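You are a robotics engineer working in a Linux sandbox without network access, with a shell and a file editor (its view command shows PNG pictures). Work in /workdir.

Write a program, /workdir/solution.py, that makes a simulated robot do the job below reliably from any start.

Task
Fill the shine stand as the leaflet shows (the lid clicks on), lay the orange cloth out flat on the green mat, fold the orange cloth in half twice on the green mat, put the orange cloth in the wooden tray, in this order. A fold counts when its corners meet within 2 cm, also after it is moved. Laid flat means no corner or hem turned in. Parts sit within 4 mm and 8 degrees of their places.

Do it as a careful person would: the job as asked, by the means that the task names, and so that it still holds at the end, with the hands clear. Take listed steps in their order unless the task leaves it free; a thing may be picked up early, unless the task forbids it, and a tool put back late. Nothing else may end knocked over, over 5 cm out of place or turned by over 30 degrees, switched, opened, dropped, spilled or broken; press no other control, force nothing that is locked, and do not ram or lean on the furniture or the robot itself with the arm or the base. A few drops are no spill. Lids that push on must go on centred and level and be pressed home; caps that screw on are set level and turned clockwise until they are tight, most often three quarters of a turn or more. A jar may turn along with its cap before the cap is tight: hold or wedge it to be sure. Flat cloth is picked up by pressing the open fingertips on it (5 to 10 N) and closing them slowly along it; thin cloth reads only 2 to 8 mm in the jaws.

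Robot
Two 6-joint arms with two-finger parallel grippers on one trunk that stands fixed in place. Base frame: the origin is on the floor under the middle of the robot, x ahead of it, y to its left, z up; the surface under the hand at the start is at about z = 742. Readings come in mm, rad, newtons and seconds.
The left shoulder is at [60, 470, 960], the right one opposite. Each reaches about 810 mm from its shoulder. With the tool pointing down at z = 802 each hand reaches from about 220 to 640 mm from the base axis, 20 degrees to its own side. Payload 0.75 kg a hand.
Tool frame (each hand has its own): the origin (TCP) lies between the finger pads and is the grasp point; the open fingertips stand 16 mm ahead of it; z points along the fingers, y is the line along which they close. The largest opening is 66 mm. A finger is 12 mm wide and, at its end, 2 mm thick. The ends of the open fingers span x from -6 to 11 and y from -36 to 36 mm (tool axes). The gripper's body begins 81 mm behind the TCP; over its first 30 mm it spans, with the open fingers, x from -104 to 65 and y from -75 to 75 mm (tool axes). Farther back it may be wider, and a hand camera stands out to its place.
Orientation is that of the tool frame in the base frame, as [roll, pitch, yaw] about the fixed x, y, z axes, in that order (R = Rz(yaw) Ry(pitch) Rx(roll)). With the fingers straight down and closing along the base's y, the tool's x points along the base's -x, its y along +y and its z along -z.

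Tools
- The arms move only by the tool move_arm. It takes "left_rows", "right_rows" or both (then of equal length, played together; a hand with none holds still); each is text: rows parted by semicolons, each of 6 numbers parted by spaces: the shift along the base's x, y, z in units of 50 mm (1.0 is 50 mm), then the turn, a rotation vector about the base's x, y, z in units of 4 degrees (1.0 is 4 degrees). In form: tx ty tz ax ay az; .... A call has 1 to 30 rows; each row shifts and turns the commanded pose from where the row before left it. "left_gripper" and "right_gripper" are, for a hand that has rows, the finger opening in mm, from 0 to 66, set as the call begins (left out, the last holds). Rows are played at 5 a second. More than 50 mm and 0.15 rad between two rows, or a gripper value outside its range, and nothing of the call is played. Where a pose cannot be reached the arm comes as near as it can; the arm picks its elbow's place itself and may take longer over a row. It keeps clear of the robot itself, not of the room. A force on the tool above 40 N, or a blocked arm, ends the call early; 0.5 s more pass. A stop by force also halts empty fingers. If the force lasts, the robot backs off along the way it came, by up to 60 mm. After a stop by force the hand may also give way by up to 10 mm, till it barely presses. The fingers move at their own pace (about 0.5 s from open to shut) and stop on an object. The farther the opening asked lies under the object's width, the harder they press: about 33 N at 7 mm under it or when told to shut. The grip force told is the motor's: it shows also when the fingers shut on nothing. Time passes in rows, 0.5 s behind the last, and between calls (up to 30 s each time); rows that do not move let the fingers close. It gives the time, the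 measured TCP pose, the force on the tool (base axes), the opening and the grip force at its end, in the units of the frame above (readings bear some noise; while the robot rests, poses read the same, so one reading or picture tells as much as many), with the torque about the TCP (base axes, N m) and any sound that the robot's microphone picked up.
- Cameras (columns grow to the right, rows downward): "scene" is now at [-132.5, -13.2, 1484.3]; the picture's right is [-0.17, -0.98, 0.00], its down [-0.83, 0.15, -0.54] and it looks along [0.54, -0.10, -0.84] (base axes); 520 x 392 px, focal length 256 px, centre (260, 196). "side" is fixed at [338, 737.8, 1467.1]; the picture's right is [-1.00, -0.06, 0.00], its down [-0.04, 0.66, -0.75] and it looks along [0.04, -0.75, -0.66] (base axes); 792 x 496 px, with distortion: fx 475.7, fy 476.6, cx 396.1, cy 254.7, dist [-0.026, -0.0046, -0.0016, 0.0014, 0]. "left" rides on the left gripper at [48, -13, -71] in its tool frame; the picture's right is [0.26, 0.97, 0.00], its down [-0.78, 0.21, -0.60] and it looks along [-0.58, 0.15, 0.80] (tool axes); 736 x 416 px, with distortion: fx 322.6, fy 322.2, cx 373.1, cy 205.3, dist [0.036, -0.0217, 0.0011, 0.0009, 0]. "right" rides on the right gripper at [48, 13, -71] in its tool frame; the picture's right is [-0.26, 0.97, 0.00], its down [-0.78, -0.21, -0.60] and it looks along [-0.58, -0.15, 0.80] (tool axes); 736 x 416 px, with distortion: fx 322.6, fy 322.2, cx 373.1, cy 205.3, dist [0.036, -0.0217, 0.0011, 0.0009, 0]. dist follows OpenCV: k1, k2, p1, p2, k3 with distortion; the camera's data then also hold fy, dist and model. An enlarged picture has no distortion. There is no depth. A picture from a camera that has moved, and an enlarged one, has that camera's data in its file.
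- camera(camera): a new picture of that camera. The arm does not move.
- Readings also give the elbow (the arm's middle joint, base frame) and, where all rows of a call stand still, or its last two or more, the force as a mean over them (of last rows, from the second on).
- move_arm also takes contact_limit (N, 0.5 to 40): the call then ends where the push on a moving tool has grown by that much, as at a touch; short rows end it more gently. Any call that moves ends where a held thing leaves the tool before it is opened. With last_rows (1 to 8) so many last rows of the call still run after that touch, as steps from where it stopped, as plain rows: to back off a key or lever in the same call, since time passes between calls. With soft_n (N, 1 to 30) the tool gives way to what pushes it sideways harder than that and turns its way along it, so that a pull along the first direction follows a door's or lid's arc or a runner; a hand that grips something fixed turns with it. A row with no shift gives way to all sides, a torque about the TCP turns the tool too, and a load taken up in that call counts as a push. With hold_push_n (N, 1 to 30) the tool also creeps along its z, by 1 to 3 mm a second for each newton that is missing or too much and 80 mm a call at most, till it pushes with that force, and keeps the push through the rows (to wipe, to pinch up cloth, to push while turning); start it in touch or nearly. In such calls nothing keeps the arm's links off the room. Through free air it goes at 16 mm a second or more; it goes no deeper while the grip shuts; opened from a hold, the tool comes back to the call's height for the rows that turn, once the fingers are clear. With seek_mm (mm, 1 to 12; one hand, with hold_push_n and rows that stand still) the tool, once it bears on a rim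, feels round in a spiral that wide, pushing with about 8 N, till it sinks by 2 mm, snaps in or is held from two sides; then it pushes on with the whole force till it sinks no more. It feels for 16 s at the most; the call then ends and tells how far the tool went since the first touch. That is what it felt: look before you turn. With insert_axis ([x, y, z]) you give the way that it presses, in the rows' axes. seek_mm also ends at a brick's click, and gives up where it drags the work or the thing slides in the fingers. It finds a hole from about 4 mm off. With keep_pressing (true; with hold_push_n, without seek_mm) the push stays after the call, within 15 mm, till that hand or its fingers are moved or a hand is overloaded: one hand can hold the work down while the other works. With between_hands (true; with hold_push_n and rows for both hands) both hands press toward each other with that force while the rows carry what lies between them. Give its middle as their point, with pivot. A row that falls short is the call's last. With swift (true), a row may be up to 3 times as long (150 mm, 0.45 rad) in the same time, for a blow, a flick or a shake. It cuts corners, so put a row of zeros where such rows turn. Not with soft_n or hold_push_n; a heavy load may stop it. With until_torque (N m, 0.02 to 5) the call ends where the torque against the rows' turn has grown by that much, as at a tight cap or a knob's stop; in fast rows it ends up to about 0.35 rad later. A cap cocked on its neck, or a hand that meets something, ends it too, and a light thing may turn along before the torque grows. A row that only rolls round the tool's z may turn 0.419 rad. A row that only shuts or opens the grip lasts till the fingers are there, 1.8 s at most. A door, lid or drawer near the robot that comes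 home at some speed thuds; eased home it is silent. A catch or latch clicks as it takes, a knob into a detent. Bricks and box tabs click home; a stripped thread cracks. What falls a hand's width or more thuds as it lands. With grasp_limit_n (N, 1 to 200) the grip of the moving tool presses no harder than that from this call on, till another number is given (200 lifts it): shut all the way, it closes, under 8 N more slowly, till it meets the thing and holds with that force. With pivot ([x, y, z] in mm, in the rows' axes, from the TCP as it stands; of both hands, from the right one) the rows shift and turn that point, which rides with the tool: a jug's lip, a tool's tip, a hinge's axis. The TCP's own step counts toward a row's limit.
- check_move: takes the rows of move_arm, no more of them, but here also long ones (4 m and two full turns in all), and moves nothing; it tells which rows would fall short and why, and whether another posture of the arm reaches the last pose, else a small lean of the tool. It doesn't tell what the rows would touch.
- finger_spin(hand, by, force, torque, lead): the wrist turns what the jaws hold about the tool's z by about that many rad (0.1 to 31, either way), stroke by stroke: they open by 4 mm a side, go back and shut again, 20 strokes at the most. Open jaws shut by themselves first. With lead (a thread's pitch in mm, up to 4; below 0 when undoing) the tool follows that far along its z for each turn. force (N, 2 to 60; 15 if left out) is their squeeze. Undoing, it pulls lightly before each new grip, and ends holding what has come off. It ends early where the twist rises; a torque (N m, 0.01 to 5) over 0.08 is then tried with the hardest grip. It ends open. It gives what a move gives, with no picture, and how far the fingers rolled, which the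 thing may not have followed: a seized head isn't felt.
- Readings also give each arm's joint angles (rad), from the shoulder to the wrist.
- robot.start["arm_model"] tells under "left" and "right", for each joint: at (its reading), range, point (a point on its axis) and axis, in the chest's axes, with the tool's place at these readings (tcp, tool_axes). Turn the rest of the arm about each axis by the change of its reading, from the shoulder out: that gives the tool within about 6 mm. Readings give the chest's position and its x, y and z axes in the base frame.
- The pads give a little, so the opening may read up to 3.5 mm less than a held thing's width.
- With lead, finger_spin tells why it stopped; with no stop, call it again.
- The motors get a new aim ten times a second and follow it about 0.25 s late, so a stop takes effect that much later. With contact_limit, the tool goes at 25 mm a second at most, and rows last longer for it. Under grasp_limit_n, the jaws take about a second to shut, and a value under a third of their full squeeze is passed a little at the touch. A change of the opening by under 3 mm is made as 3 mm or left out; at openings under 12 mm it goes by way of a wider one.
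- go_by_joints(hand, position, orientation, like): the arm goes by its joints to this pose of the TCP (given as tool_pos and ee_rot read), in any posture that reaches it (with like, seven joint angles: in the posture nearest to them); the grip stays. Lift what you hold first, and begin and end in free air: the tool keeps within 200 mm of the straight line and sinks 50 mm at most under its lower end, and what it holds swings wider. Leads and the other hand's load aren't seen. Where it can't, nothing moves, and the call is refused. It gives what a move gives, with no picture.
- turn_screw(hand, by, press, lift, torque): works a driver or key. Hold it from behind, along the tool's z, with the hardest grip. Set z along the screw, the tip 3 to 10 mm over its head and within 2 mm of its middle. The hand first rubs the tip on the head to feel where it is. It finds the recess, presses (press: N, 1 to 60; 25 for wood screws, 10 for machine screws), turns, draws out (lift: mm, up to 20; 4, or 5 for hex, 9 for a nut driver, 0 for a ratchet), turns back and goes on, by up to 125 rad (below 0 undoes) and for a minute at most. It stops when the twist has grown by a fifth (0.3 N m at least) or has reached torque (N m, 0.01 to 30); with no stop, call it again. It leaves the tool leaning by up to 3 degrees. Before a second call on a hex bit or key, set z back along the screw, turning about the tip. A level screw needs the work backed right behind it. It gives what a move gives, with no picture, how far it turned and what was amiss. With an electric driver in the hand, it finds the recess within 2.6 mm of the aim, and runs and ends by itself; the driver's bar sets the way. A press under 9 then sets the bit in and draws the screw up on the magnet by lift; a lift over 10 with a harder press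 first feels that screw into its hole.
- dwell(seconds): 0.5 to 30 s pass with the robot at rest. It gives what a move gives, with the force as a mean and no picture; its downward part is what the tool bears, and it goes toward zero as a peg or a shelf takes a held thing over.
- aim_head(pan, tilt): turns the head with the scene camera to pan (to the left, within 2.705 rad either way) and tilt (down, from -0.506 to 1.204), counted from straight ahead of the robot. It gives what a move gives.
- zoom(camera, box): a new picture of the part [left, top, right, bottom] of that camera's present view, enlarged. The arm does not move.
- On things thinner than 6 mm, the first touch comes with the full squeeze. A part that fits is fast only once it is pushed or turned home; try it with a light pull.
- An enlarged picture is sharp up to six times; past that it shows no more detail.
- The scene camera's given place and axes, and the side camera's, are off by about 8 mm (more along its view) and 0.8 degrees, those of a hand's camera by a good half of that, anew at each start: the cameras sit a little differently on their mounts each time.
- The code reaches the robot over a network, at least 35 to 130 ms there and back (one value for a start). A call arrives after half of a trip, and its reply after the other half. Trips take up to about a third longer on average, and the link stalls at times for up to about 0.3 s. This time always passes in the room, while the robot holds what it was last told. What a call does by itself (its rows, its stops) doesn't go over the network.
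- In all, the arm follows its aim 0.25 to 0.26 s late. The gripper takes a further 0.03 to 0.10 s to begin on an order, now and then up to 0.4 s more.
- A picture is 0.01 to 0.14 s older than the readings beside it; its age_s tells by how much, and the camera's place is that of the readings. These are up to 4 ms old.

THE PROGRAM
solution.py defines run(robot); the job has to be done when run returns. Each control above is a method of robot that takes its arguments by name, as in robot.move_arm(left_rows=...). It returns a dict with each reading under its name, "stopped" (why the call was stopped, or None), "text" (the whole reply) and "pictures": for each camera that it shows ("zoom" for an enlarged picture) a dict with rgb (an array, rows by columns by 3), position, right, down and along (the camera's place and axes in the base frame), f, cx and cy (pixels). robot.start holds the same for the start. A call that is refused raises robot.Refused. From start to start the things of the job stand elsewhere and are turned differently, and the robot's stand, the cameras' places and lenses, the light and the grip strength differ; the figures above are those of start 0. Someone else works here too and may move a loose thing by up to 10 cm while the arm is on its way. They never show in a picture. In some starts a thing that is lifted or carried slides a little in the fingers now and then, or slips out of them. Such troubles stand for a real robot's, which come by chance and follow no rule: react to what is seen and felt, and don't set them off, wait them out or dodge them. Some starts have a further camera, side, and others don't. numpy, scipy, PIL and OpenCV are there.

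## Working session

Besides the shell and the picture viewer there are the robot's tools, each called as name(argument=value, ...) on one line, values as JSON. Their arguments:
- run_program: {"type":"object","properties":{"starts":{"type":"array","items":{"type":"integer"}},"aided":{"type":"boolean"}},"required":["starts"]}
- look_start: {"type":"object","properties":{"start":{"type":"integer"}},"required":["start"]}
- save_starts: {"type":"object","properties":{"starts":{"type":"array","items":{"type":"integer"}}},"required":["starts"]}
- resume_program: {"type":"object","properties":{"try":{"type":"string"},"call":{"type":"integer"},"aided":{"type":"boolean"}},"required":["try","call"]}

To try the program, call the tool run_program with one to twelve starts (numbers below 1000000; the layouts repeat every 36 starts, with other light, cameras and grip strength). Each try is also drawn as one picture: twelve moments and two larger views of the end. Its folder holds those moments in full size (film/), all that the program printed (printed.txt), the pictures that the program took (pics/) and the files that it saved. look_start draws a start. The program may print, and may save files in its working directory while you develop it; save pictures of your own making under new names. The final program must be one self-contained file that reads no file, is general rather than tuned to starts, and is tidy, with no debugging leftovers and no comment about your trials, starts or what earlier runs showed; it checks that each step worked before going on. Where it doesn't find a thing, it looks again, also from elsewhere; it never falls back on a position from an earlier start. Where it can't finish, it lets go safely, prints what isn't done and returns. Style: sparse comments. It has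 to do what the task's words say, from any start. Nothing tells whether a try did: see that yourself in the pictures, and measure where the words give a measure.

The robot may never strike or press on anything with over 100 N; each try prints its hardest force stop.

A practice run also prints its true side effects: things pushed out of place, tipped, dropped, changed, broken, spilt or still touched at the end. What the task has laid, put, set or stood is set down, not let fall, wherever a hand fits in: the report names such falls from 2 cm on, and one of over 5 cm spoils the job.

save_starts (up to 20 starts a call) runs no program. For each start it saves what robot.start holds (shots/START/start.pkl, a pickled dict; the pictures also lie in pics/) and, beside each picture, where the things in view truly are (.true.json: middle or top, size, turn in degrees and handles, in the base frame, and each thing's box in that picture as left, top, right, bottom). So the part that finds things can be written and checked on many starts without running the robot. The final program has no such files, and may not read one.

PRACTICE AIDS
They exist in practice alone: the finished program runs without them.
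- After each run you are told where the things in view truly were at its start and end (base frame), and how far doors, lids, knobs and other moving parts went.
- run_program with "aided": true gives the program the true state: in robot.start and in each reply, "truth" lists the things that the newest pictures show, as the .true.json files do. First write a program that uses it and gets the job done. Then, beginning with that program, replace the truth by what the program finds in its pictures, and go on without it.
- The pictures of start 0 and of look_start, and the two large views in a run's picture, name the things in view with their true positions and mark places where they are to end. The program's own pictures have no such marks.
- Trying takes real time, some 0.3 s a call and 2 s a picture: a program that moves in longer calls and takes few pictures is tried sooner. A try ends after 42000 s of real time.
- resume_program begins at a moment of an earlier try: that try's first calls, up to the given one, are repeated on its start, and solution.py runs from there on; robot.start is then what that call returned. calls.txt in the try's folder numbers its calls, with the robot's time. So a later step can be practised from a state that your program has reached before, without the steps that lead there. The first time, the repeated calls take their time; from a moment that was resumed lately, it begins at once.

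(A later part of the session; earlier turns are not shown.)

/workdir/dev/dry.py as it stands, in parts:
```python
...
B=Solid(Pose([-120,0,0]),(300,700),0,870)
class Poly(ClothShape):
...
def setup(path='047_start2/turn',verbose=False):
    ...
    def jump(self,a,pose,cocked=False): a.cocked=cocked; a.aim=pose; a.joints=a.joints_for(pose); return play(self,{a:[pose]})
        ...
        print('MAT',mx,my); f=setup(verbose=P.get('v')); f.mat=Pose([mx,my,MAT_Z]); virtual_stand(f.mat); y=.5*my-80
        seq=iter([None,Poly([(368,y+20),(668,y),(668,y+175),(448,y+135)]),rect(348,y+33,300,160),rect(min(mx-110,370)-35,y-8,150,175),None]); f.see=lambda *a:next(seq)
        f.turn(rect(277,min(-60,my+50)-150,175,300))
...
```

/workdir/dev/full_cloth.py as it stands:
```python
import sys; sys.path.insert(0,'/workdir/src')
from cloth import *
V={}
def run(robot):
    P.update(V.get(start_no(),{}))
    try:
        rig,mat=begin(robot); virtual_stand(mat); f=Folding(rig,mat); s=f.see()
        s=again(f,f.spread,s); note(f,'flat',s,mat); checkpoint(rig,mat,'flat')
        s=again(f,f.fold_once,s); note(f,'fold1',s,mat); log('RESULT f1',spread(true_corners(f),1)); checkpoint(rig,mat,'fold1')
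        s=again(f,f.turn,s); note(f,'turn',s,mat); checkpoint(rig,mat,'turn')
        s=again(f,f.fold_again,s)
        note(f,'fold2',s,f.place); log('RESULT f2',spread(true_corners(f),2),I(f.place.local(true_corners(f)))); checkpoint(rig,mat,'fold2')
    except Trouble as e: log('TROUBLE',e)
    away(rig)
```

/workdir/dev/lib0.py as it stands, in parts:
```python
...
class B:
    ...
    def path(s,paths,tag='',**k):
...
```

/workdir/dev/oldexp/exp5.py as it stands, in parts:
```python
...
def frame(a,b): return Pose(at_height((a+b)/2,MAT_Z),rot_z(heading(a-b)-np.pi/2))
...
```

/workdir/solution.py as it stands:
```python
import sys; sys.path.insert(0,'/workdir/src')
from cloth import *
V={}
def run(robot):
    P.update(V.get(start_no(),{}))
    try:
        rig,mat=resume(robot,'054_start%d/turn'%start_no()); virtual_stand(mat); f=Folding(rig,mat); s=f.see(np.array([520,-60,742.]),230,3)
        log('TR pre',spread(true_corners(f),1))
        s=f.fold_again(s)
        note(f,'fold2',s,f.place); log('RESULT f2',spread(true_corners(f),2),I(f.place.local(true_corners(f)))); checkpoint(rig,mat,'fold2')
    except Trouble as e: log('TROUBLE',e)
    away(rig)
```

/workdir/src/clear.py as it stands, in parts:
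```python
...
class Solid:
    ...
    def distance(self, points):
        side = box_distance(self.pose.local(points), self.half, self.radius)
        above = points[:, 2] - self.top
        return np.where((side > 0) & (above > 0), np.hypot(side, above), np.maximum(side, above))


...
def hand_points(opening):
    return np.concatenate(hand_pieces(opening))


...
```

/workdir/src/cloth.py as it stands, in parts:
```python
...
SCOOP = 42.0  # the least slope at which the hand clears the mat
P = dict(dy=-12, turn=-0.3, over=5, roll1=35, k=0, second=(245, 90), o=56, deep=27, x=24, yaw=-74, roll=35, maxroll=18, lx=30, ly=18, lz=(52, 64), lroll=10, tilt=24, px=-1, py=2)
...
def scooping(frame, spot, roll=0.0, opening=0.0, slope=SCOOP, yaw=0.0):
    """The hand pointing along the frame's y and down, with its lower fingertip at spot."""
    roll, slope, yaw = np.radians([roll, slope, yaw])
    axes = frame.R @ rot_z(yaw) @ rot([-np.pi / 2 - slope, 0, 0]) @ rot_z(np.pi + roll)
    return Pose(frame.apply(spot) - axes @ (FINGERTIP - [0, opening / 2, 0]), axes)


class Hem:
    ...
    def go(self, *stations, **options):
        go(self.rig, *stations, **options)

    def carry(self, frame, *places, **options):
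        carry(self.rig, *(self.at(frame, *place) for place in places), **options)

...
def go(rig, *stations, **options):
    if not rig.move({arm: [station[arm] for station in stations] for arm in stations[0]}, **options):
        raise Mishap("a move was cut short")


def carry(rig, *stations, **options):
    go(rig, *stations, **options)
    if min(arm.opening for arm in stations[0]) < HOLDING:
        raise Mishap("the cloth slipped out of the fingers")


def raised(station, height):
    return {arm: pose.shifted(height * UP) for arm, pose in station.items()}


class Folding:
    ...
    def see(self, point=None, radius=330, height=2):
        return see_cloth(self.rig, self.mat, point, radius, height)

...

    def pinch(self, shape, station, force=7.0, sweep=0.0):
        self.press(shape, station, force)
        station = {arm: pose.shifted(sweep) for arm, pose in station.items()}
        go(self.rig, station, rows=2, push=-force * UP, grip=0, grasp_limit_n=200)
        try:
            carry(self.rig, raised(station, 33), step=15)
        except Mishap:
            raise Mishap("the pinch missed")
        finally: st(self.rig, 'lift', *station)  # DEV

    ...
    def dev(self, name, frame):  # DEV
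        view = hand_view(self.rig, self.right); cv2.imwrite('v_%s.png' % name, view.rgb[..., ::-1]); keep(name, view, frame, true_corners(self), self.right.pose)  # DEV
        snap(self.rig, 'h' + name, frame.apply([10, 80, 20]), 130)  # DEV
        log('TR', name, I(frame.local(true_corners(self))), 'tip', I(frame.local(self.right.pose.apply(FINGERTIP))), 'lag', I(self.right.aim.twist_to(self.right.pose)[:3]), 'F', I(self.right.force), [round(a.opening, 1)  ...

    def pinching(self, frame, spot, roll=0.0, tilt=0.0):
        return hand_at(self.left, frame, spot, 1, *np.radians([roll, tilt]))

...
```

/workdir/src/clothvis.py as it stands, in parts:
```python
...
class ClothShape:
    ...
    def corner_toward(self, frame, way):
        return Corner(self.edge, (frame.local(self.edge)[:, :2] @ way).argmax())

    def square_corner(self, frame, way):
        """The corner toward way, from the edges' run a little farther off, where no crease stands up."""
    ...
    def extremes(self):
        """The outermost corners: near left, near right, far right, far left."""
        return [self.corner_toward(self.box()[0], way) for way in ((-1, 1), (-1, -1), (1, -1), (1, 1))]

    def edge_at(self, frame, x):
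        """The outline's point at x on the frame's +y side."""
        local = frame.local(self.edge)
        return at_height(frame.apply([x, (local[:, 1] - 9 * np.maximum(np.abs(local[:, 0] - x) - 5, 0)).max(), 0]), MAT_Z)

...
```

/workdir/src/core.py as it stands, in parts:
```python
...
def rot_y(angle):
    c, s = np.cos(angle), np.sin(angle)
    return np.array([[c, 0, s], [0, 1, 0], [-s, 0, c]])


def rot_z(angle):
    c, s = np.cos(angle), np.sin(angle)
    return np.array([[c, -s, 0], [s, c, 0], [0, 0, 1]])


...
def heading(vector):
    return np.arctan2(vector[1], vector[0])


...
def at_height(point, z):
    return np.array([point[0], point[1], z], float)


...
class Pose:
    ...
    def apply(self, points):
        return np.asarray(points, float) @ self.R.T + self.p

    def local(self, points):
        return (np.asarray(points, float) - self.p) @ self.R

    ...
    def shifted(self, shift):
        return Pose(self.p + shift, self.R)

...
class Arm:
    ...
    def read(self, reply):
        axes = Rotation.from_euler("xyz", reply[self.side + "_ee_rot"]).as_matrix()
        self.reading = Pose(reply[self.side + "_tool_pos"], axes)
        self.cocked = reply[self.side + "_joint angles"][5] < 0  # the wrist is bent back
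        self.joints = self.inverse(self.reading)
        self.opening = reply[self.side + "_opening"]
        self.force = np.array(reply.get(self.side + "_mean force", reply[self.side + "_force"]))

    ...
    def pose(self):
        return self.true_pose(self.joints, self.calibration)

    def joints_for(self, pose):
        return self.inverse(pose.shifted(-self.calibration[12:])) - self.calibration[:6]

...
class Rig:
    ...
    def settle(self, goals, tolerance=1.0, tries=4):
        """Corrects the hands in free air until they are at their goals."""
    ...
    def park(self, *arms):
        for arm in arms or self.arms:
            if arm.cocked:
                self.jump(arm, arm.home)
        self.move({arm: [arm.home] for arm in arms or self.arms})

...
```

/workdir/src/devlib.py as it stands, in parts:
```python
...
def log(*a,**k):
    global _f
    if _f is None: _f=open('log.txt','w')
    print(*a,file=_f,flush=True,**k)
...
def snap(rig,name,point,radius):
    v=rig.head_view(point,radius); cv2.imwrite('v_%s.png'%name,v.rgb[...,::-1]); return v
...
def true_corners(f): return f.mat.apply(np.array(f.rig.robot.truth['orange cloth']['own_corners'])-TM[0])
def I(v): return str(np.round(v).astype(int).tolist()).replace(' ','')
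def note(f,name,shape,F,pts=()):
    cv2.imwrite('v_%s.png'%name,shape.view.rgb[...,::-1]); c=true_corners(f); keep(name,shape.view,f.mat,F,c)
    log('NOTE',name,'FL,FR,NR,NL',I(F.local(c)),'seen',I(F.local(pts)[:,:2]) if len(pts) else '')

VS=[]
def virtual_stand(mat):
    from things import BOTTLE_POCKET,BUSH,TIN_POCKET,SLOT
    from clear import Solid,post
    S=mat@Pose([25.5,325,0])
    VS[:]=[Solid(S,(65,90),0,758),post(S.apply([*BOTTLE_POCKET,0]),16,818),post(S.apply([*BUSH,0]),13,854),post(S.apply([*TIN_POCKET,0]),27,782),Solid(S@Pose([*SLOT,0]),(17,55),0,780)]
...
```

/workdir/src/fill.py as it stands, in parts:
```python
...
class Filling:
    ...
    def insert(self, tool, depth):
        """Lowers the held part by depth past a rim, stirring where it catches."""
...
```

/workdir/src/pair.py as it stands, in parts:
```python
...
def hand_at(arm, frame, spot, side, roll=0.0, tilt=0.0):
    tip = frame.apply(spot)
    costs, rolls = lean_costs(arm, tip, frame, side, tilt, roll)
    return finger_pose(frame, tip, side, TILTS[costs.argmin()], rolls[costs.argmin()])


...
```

View /workdir/tmp/v.png

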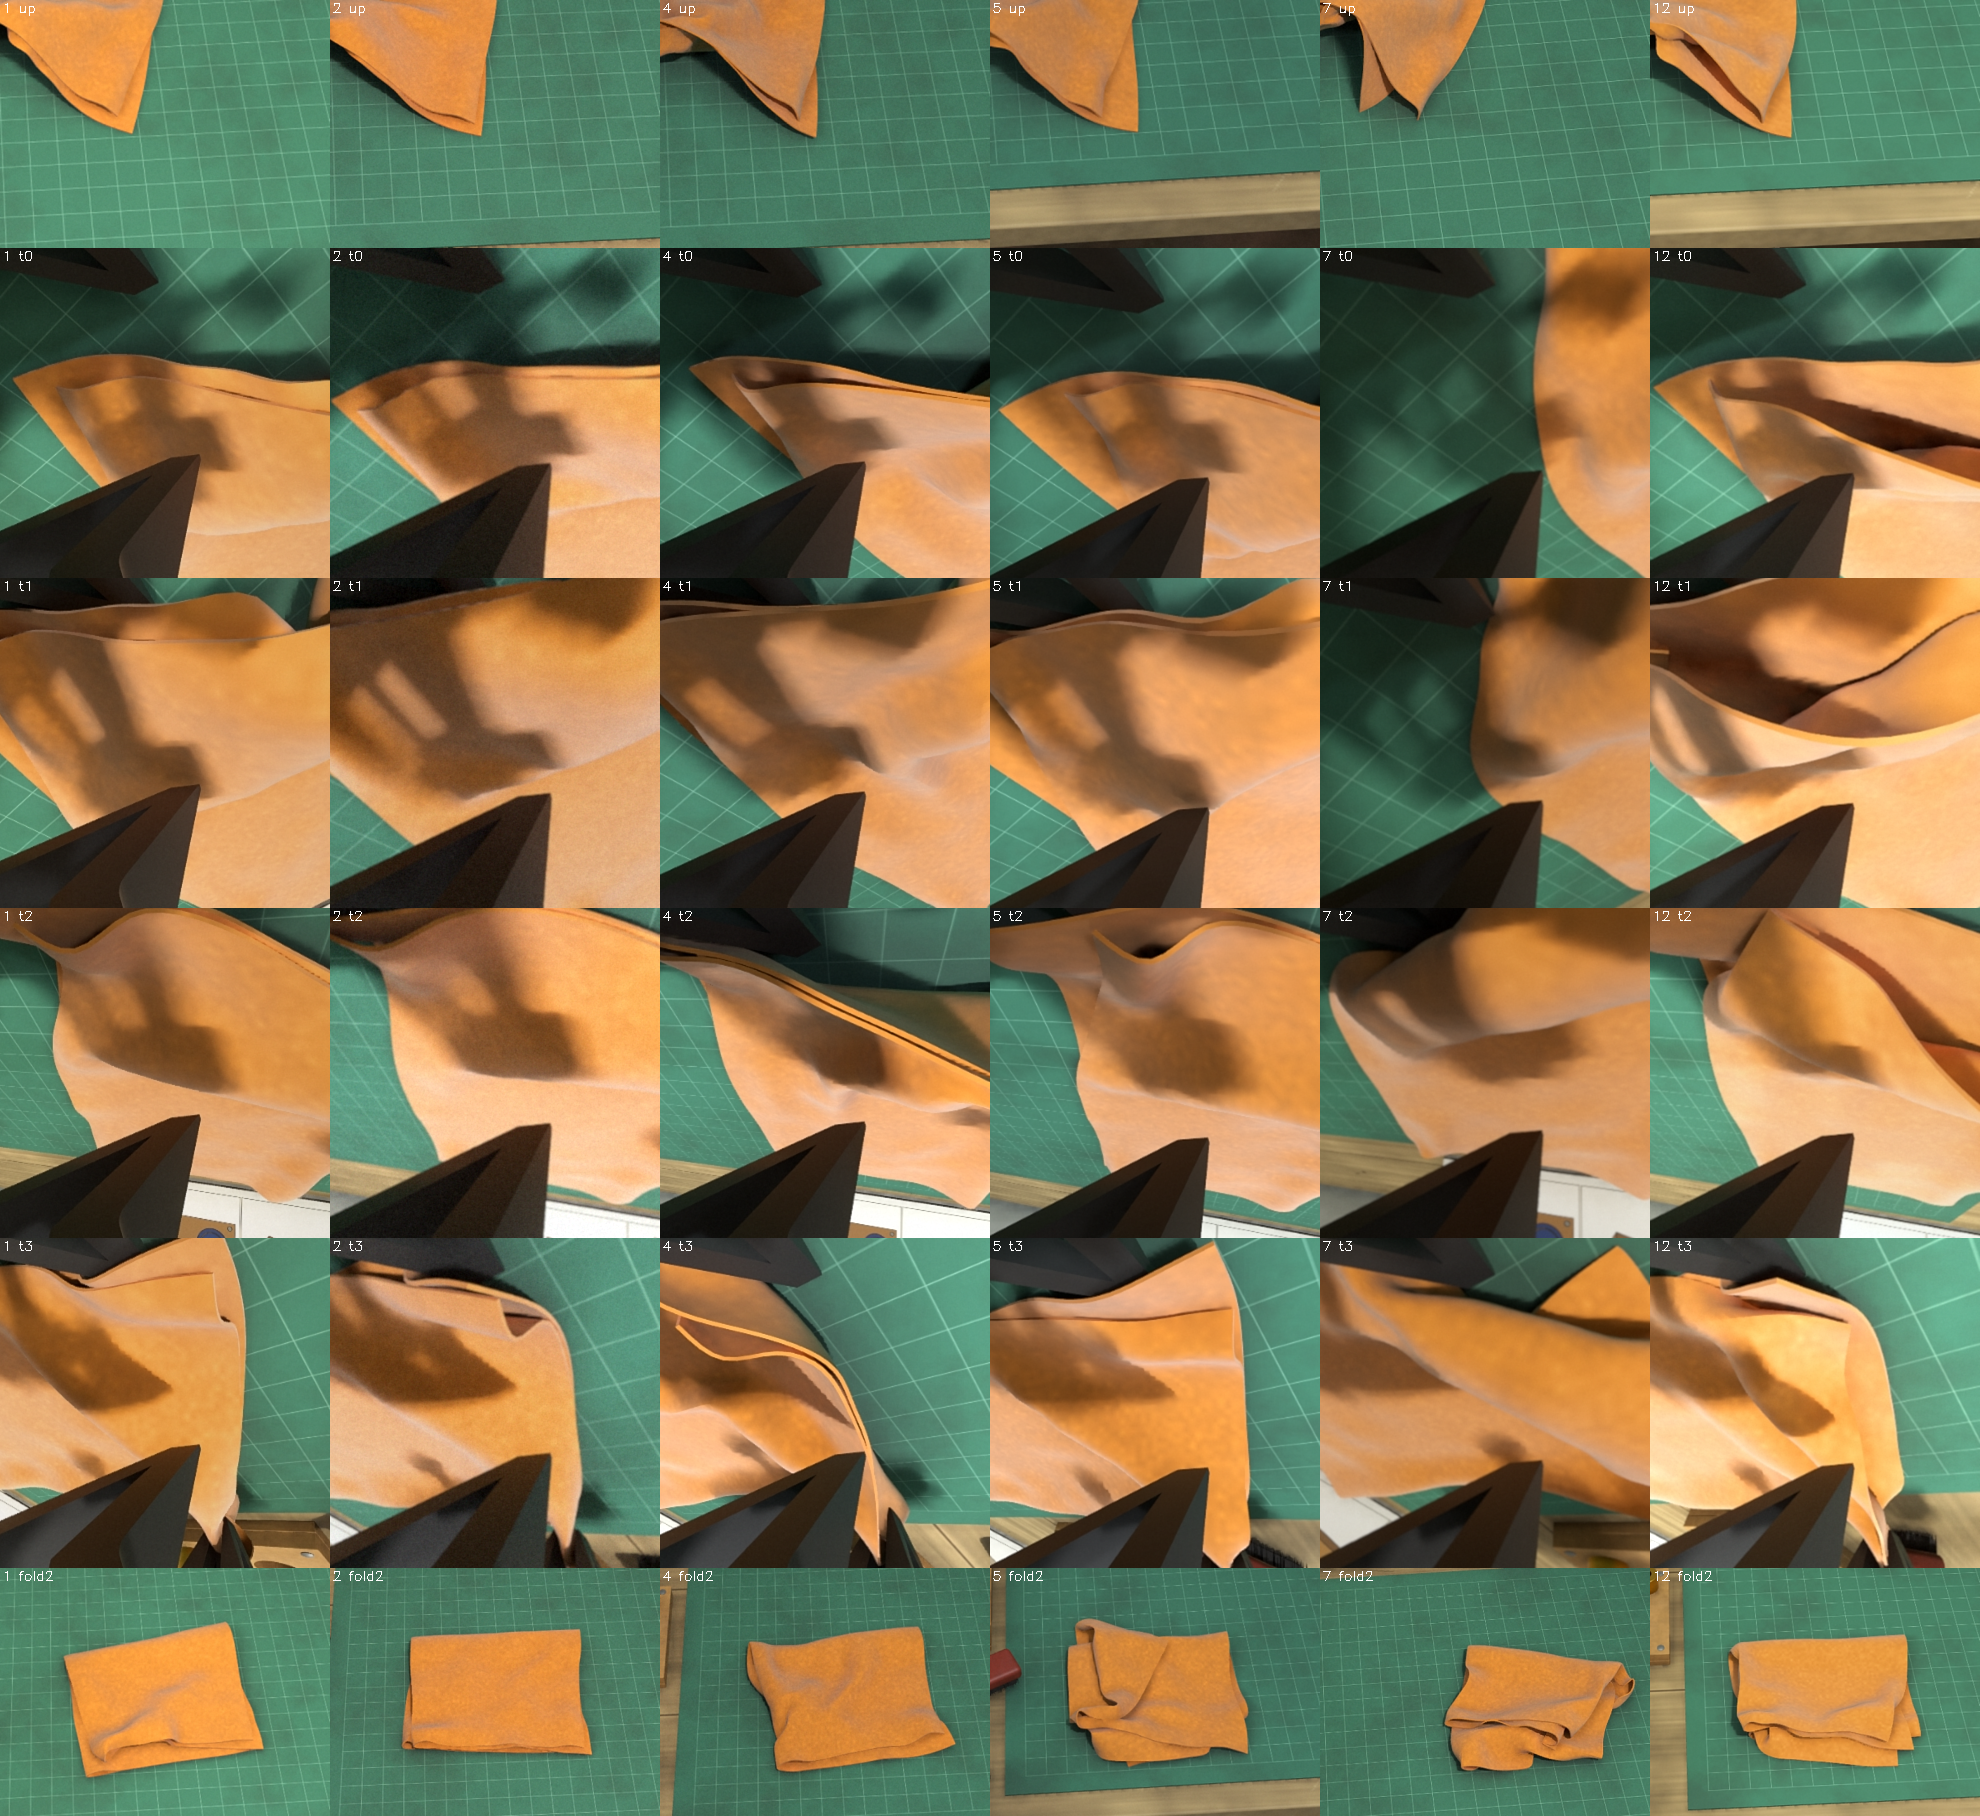

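```bash
cd /workdir
cp src/cloth.py dev/cloth_064.py; cat > dev/chk.py <<'E'
import sys; sys.path.insert(0,'/workdir/dev')
from dry import *
f=setup(); L,R=f.left,f.right; R.cocked=True
for mx,my in((445,-150),(495,-200),(495,-100)):
  virtual_stand(Pose([mx,my,742])); C=Pose([376,.5*my-80,742]); print('MAT',mx,my)
  for side in (0,2):
    for tilt in (35,50):
      for lroll in (0,20):
        l=hand_at(L,C,[18,120,40],side,np.radians(lroll),np.radians(tilt)); lp=l.apply(hand_points(6)); t=cKDTree(lp); out=[]
        for yaw,roll,slope,y in((-74,35,42,100),(-74,35,42,85),(-60,35,42,100),(-74,20,42,100),(-85,35,42,100)):
            g=[];b=[];lo=[]
            for x in(-15,30):
                r=scooping(C,[x,y,7],roll,56,slope,yaw).apply(hand_points(56)); g.append(t.query(r)[0].min()); b.append(B.distance(r).min()); lo.append(r[:,2].min()-742)
            out.append('%d/%d/%d'%(min(g),min(b),min(lo)))
        print(side,tilt,lroll,'stand %d low %d'%(min(S.distance(lp).min() for S in VS),lp[:,2].min()-742),L.joints_for(l),*out)
E
python3 dev/chk.py
```

```text
MAT 445 -150
0 35 0 stand 28 low 36 [0.83 0.8  1.34 0.72 0.65 0.32] 1/9/2 6/9/2 2/26/2 1/19/3 1/3/2
0 35 20 stand 19 low 36 [0.74 0.96 1.05 0.81 1.06 0.44] 4/9/2 12/9/2 6/26/2 2/19/3 3/3/2
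0 50 0 stand 5 low 35 [ 0.76  0.8   1.52  1.43  0.6  -0.41] 5/9/2 12/9/2 13/26/2 3/19/3 2/3/2
0 50 20 stand -9 low 30 [0.7  0.91 1.32 1.26 0.89 0.01] 12/9/2 21/9/2 19/26/2 8/19/3 7/3/2
2 35 0 stand 32 low 36 [ 0.84  0.79  1.37  0.72  0.64 -2.83] 1/9/2 5/9/2 2/26/2 1/19/3 1/3/2
2 35 20 stand 21 low 36 [ 0.75  0.95  1.08  0.82  1.05 -2.7 ] 4/9/2 10/9/2 4/26/2 3/19/3 3/3/2
2 50 0 stand 13 low 35 [0.77 0.79 1.54 1.46 0.59 2.71] 5/9/2 11/9/2 13/26/2 2/19/3 1/3/2
2 50 20 stand 8 low 34 [ 0.71  0.89  1.35  1.27  0.88 -3.14] 11/9/2 19/9/2 18/26/2 6/19/3 7/3/2
MAT 495 -200
0 35 0 stand 47 low 36 [0.86 0.86 1.22 0.66 0.68 0.41] 1/9/2 6/9/2 2/26/2 1/19/3 1/3/2
0 35 20 stand 6 low 36 [0.78 1.04 0.9  0.78 1.1  0.53] 4/9/2 12/9/2 6/26/2 2/19/3 3/3/2
0 50 0 stand 28 low 35 [ 0.8   0.85  1.42  1.37  0.58 -0.3 ] 5/9/2 12/9/2 13/26/2 3/19/3 2/3/2
0 50 20 stand 3 low 30 [0.73 0.96 1.21 1.23 0.89 0.09] 12/9/2 21/9/2 19/26/2 8/19/3 7/3/2
2 35 0 stand 59 low 36 [ 0.87  0.85  1.25  0.66  0.67 -2.73] 1/9/2 5/9/2 2/26/2 1/19/3 1/3/2
2 35 20 stand 40 low 36 [ 0.78  1.02  0.94  0.79  1.08 -2.62] 4/9/2 10/9/2 4/26/2 3/19/3 3/3/2
2 50 0 stand 41 low 35 [0.81 0.84 1.44 1.39 0.57 2.82] 5/9/2 11/9/2 13/26/2 2/19/3 1/3/2
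2 50 20 stand 33 low 34 [ 0.74  0.94  1.24  1.24  0.88 -3.06] 11/9/2 19/9/2 18/26/2 6/19/3 7/3/2
MAT 495 -100
0 35 0 stand 69 low 36 [0.79 0.75 1.45 0.78 0.63 0.22] 1/9/2 6/9/2 2/26/2 1/19/3 1/3/2
0 35 20 stand 41 low 36 [0.71 0.9  1.18 0.84 1.03 0.37] 4/9/2 12/9/2 6/26/2 2/19/3 3/3/2
0 50 0 stand 41 low 35 [ 0.73  0.76  1.61  1.49  0.62 -0.5 ] 5/9/2 12/9/2 13/26/2 3/19/3 2/3/2
0 50 20 stand 16 low 30 [ 0.66  0.86  1.41  1.28  0.9  -0.07] 12/9/2 21/9/2 19/26/2 8/19/3 7/3/2
2 35 0 stand 73 low 36 [ 0.8   0.74  1.47  0.79  0.61 -2.93] 1/9/2 5/9/2 2/26/2 1/19/3 1/3/2
2 35 20 stand 61 low 36 [ 0.72  0.88  1.21  0.84  1.02 -2.78] 4/9/2 10/9/2 4/26/2 3/19/3 3/3/2
2 50 0 stand 48 low 35 [0.74 0.75 1.63 1.51 0.61 2.62] 5/9/2 11/9/2 13/26/2 2/19/3 1/3/2
2 50 20 stand 42 low 34 [0.67 0.85 1.44 1.29 0.89 3.07] 11/9/2 19/9/2 18/26/2 6/19/3 7/3/2
```

```bash
cd /workdir && cat > dev/chk.py <<'E'
import sys; sys.path.insert(0,'/workdir/dev')
from dry import *
f=setup(); L,R=f.left,f.right; R.cocked=True
for mx,my in((445,-150),):
  virtual_stand(Pose([mx,my,742])); C=Pose([376,.5*my-80,742]); print('MAT',mx,my)
  for side in (0,2):
   for h,ty in ((45,120),(58,112)):
    for tilt in (35,48):
      for lroll in (0,12):
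        l=hand_at(L,C,[32,ty,h],side,np.radians(lroll),np.radians(tilt)); lp=l.apply(hand_points(6)); t=cKDTree(lp); out=[]
        for yaw,roll,slope,y in((-74,35,40,ty-25),(-74,35,40,ty-35),(-62,35,40,ty-25),(-62,35,40,ty-15)):
            g=[];b=[];lo=[]
            for x in(-15,28):
                r=scooping(C,[x,y,7],roll,56,slope,yaw).apply(hand_points(56)); g.append(t.query(r)[0].min()); b.append(B.distance(r).min()); lo.append(r[:,2].min()-742)
            out.append('%d,%d/%d/%d'%(*g,min(b),min(lo)))
        print(side,h,tilt,lroll,'stand %d low %d'%(min(S.distance(lp).min() for S in VS),lp[:,2].min()-742),L.joints_for(l)[3:],*out)
E
python3 dev/chk.py
```

```text
MAT 445 -150
0 45 35 0 stand 30 low 41 [0.69 0.69 0.33] 23,6/5/1 32,11/5/1 27,9/15/1 17,5/15/1
0 45 35 12 stand 27 low 41 [0.75 0.94 0.41] 31,11/5/1 40,17/5/1 29,14/15/1 19,9/15/1
0 45 48 0 stand 3 low 40 [ 1.28  0.61 -0.26] 37,15/5/1 46,23/5/1 29,21/15/1 19,13/15/1
0 45 48 12 stand 3 low 40 [ 1.18  0.8  -0.02] 38,21/5/1 48,28/5/1 30,26/15/1 20,18/15/1
0 58 35 0 stand 44 low 54 [0.66 0.72 0.39] 29,7/5/1 38,12/5/1 31,10/15/1 21,1/15/1
0 58 35 12 stand 34 low 54 [0.73 0.97 0.45] 39,10/5/1 47,17/5/1 32,13/15/1 22,7/15/1
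0 58 48 0 stand 15 low 53 [ 1.23  0.62 -0.19] 39,13/5/1 47,21/5/1 32,19/15/1 22,11/15/1
0 58 48 12 stand 12 low 53 [1.15 0.81 0.04] 40,18/5/1 49,26/5/1 33,23/15/1 23,16/15/1
2 45 35 0 stand 31 low 41 [ 0.7   0.68 -2.81] 27,4/5/1 32,10/5/1 28,9/15/1 18,5/15/1
2 45 35 12 stand 27 low 41 [ 0.76  0.93 -2.74] 37,8/5/1 47,16/5/1 29,13/15/1 19,7/15/1
2 45 48 0 stand 5 low 40 [1.3  0.6  2.86] 37,14/5/1 46,21/5/1 29,20/15/1 20,11/15/1
2 45 48 12 stand 3 low 40 [ 1.2   0.79 -3.17] 38,20/5/1 48,26/5/1 30,24/15/1 20,16/15/1
2 58 35 0 stand 44 low 54 [ 0.66  0.71 -2.76] 31,7/5/1 35,10/5/1 31,9/15/1 21,2/15/1
2 58 35 12 stand 40 low 54 [ 0.73  0.96 -2.69] 39,9/5/1 47,16/5/1 32,12/15/1 22,6/15/1
2 58 48 0 stand 16 low 53 [1.25 0.61 2.94] 38,11/5/1 45,20/5/1 32,18/15/1 22,11/15/1
2 58 48 12 stand 12 low 53 [ 1.16  0.8  -3.11] 40,16/5/1 49,24/5/1 33,21/15/1 23,14/15/1
```

```bash
cd /workdir && python3 - <<'E'
s=open('src/cloth.py').read()
a=s.index("    def pinching(self")
new='''    def pinching(self, frame, spot, tilt, roll=0.0):
        return hand_at(self.left, frame, spot, 0, *np.radians([roll, tilt]))

    def take_end(self, shape):
        """Lifts the near end by its fold, slips a finger under it and follows the edge to the corners."""
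        rig, left, right = self.rig, self.left, self.right
        spine, near, far, _ = (corner.p for corner in shape.extremes())
        laid = self.place = Pose(near, rot_z(heading(far - near)))
        x = laid.local(spine)[0] + P['lx']
        span = laid.local(shape.edge_at(laid, x))[1] - P['bite']
        half = P['bite'] / 2 + 2
        go(rig, {left: self.pinching(laid, [x, span + half, 120], 0)}, grip=2 * half)
        self.pinch(shape, {left: self.pinching(laid, [x, span + half, 2.5], 5)}, 7, -half * laid.R[:, 1], 12)
        carry(rig, {left: self.pinching(laid, [x, span - 12, 33], 22)},
              {left: self.pinching(laid, [x, span - P['ly'], P['lz']], 42, 6)}, step=15)
        lifted = self.see(near + [0, 50, 0], 130, 0)
        corner = self.place = Pose(lifted.corner_toward(laid, (-0.6, -1)).p, laid.R); note(self, 'up', lifted, corner)
        top = corner.local(left.aim.apply(FINGERTIP))
        x, y = 0.65 * (top[0] - P['lx']), top[1] - P['ey']
        log('TR enter', I([x, y]), 'span', round(span), 'left', I(top), 'was', I(corner.local(near)))  # DEV

        def tracing(x, y, z=8, yaw=P['yaw'], slope=40, roll=P['roll']):
            return scooping(corner, [x, y, z], roll, P['o'], slope, yaw)

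        rig.jump(right, tracing(0, -20, 110, -42, 25, 0), True)
        go(rig, {right: tracing(-14, 10, 50, -55, 42, 15)}, {right: tracing(x - 18, y - 12, 22)}, grip=P['o'], step=15)
        rig.settle({right: tracing(x - 14, y, 10)}, 2, 2)
        self.dev('t0', corner)  # DEV
        go(rig, {right: tracing(x + 30, y, 10, slope=38)}, step=8)
        self.dev('t1', corner)  # DEV
        go(rig, {left: self.pinching(corner, [top[0], span - 12, 44], 42, 3), right: tracing(34, 40, 7, -55, 36, 0)}, step=5)
        self.dev('t2', corner)  # DEV
        go(rig, {left: self.pinching(corner, [top[0], span - 7, 34], 38), right: tracing(P['x'], P['deep'], 6, 0, SCOOP, 0)}, rows=12)
        self.dev('t3', corner)  # DEV
        carry(rig, {right: scooping(corner, [P['x'], P['deep'], 6], 0, P['o'] / 2)}, rows=2, grip=0, grasp_limit_n=200)
        held = self.see(corner.p, 110, 21)
        ray = held.view.pose.p - at_height(held.corner_toward(corner, (-1, -1)).p, MAT_Z + 21)
        eye, ray = right.pose.local(held.view.pose.p), ray @ right.pose.R
        aside, _, deep = (eye - ray * eye[1] / ray[1] - FINGERTIP) * [1, 1, -1]
        log('TR held', I([aside, deep]), I((right.pose.local(true_corners(self))[[0, 3]] - FINGERTIP) * [1, 1, -1]), round(right.opening, 1)); note(self, 'held', held, corner)  # DEV
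        return corner, span, min(aside, 5 + 0.72 * aside), np.clip(deep, 12, 28)

    def fold_again(self, shape):
        """Lifts the near end, lays the far one down in front, and brings the near one back onto it."""
        rig, left, right = self.rig, self.left, self.right
        near = shape.extremes()[1].p
        corner, span, aside, deep = self.take_end(shape)

        def both(frame, x, z, pitch=90):
            upright = np.sin(np.radians(pitch))
            ahead = (P['lx'] - aside) * rot_y(np.radians(pitch))[:, 0]
            spot = ahead + [x + 5 * upright, span - deep - P['slack'], z - 4 * upright]
            return {left: scooping(frame, spot, 180 - min(pitch, 55), 0, 58 - 42 * upright ** 2, 180),
                    right: scooping(frame, [x, 0, z], min(pitch, P['maxroll']), 0, SCOOP - 31 * upright ** 2)}

        start = Pose([min(self.mat.p[0] - 110, 370), min(near[1] + 12, self.mat.p[1] - 10), MAT_Z], corner.R)
        hang, half = 300 - aside, 150
        carry(rig, both(corner @ Pose([0, 30, 0]), 40, 70, 30), both(start, 90, 200, 70), both(start, 80, hang + 35), step=25)
        carry(rig, both(start, -85, hang + 40), step=30, rest=5)
        snap(rig, 'hang', start.apply([-85, 70, 170]), 230); log('TR hang', I(start.local(true_corners(self))))  # DEV
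        carry(rig, both(start, -85, hang + 24), both(start, 33, hang - 25), both(start, half + 8, hang - half + 12), step=25, rest=2)
        laid = self.see(start.apply([30, 30, 0]), 120, 3)
        goal = self.place = laid.square_corner(corner, (-1, -1)); note(self, 'apex', laid, goal)
        place, r = goal @ Pose([aside - P['px'], deep + P['py'], 0]), half + 2 - aside
        carry(rig, both(place, 0.55 * r, 0.78 * r, 55), both(place, 0.27 * r, 0.52 * r, 35),
              both(place, 0.09 * r, 0.29 * r, 20), both(place, 3, 20, 10), step=15)
        self.dev('over', goal)  # DEV
        go(rig, {left: left.aim}, grip=30)
        go(rig, {left: left.aim.shifted(-35 * left.aim.R[:, 2])}, {left: left.aim.shifted([0, 20, 110])}, step=12)
        rig.park(left)
        rig.settle({right: scooping(place, [0, 0, 14], 10)}, 1.0, 3)
        go(rig, {right: scooping(place, [0, 0, 14], 10, 14)}, grip=14)
        go(rig, {right: scooping(place, [0, -45, 16], 10, 14)}, step=6)
        go(rig, {right: scooping(place, [0, -70, 100], 10, 14)})
        rig.park()
        return self.see(goal.apply([75, 85, 0]), 170, 6)
'''
s=s[:a]+new
import re
s=re.sub(r"P = dict\(.*\)\n","P = dict(dy=-12, turn=-0.3, over=5, roll1=35, k=0, second=(245, 90), o=56, deep=27, x=24, yaw=-64, roll=35, maxroll=18, lx=32, bite=34, ly=27, lz=56, ey=22, slack=6, px=-2, py=5)\n",s,1)
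s=s.replace("def pinch(self, shape, station, force=7.0, sweep=0.0):","def pinch(self, shape, station, force=7.0, sweep=0.0, lift=33):").replace("raised(station, 33), step=15","raised(station, lift), step=15")
s=s.replace("""        snap(self.rig, 'h' + name, frame.apply([10, 80, 20]), 130)  # DEV\n""","")
open('src/cloth.py','w').write(s)
E
python3 dev/dry.py "mx=[445,495,545],my=[-100,-150,-200]"
```

```text
MAT 445 -100
line  210  stand 10
line  212  stand 9
line  214  stand 9
line  237  stand 1
line  240  stand -9
line  244  stand -11
MAT 445 -150
line  210  stand -6
line  212  stand -7
line  214  stand -6
line  237  stand -10
line  240  stand -11
line  244  stand -12
MAT 445 -200
line  88  stand 15
line  89  stand 15
line  94  left j2 margin -0.06  left span 603  stand 19
line  96  left j2 margin -0.06  left span 604
line  193  left j2 margin -0.05  stand 5
line  204  stand 5
line  205  stand 5
line  206  stand 5
line  208  stand 5
line  210  stand -12
line  212  stand -8
line  214  stand -6
line  237  stand -9
line  240  stand -11
line  244  stand -12
MAT 495 -100
line  240  stand -10
line  244  stand -12
MAT 495 -150
line  210  stand 19
line  237  stand 17
line  240  stand -9
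line  244  stand -15
MAT 495 -200
line  94  left j2 margin -0.06  left span 603
line  96  left j2 margin -0.06  left span 604
line  193  left j2 margin -0.05
line  210  stand 17
line  212  stand 18
line  237  stand 17
line  240  left j2 margin -0.04  left span 597  stand -9
line  244  left j2 margin -0.04  stand -14
MAT 545 -100
line  240  stand -10
line  244  stand -11
MAT 545 -150
line  240  stand -8
line  244  stand -9
MAT 545 -200
line  94  left j2 margin -0.06  left span 603
line  96  left j2 margin -0.06  left span 604
line  193  left j2 margin -0.05
line  240  left j2 margin -0.04  left span 597  stand -8
line  244  left j2 margin -0.04  stand -12<stdin>:82: DeprecationWarning: 'count' is passed as positional argument
```

```bash
cd /workdir && python3 - <<'E'
s=open('src/cloth.py').read()
s=s.replace("{left: self.pinching(laid, [x, span + half, 2.5], 5)}","{left: self.pinching(laid, [x, span, 2.5], 5).shifted(half * laid.R[:, 1])}")
s=s.replace("[x, span + half, 120], 0)","[x, span + half, 120], 15)")
s=s.replace("span - 12, 44], 42, 3)","span - 12, 44], 30, -5)").replace("span - 7, 34], 38)","span - 7, 34], 24, -12)")
s=s.replace("scooping(frame, spot, 180 - min(pitch, 55), 0, 58 - 42 * upright ** 2, 180)","self.pinching(frame, spot, 20 + 55 * upright ** 3, 0.8 * pitch - 20)")
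open('src/cloth.py','w').write(s)
E
python3 dev/dry.py "mx=[445,495,545],my=[-100,-150,-200]"
```

```text
MAT 445 -100
line  240  stand 4
line  244  stand -1
MAT 445 -150
line  210  stand 16
line  212  stand 17
line  240  stand 3
line  244  stand -2
MAT 445 -200
line  88  stand 15
line  89  stand 15
line  94  stand 17
line  193  stand 5
line  204  stand 5
line  205  stand 5
line  206  stand 5
line  208  stand 5
line  210  stand 2
line  212  stand 14
line  214  stand 20
line  240  left j2 margin 0.03  stand 2
line  244  left j2 margin 0.03  stand -6
MAT 495 -100
line  240  stand -5
line  244  stand -2
MAT 495 -150
line  240  left j2 margin 0.03  stand 2
line  244  left j2 margin 0.03  stand -1
MAT 495 -200
line  240  left j2 margin 0.03  stand 4
line  244  left j2 margin 0.03  stand -11
MAT 545 -100
line  240  stand -10
line  244  stand -11
MAT 545 -150
line  240  left j2 margin 0.03  stand -5
line  244  left j2 margin 0.03  stand -8
MAT 545 -200
line  240  left j2 margin 0.03  stand 19
line  244  left j2 margin 0.03  stand 10
```

```bash
cd /workdir && python3 - <<'E'
s=open('src/cloth.py').read()
s=s.replace("20 + 55 * upright ** 3, 0.8 * pitch - 20)","np.interp(z, [70, 250], [18, 72]), 0.8 * pitch - 22)")
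open('src/cloth.py','w').write(s)
s=open('dev/dry.py').read()
s=s.replace("-35,y-8,150,175)","-35,min(y+12,my-10)-20,150,175)")
open('dev/dry.py','w').write(s)
E
python3 dev/dry.py "mx=[445,495,545],my=[-100,-150,-200]"
```

```text
MAT 445 -100
line  240  stand 12
line  244  stand 14
MAT 445 -150
line  210  stand 16
line  212  stand 17
line  240  stand 1
line  244  stand -3
MAT 445 -200
line  88  stand 15
line  89  stand 15
line  94  stand 17
line  193  stand 5
line  204  stand 5
line  205  stand 5
line  206  stand 5
line  208  stand 5
line  210  stand 2
line  212  stand 14
line  214  stand 20
line  240  left j2 margin 0.03  stand 3
line  244  left j2 margin 0.03  stand -4
MAT 495 -100
line  240  stand 10
line  244  stand 8
MAT 495 -150
line  240  stand 4
line  244  stand -1
MAT 495 -200
line  240  stand 6
line  244  stand 11
MAT 545 -100
line  240  stand 7
line  244  stand 15
MAT 545 -150
line  240  stand 19
MAT 545 -200
```

```bash
cd /workdir && cp dev/full_cloth.py solution.py
```

```text
(no output)
```

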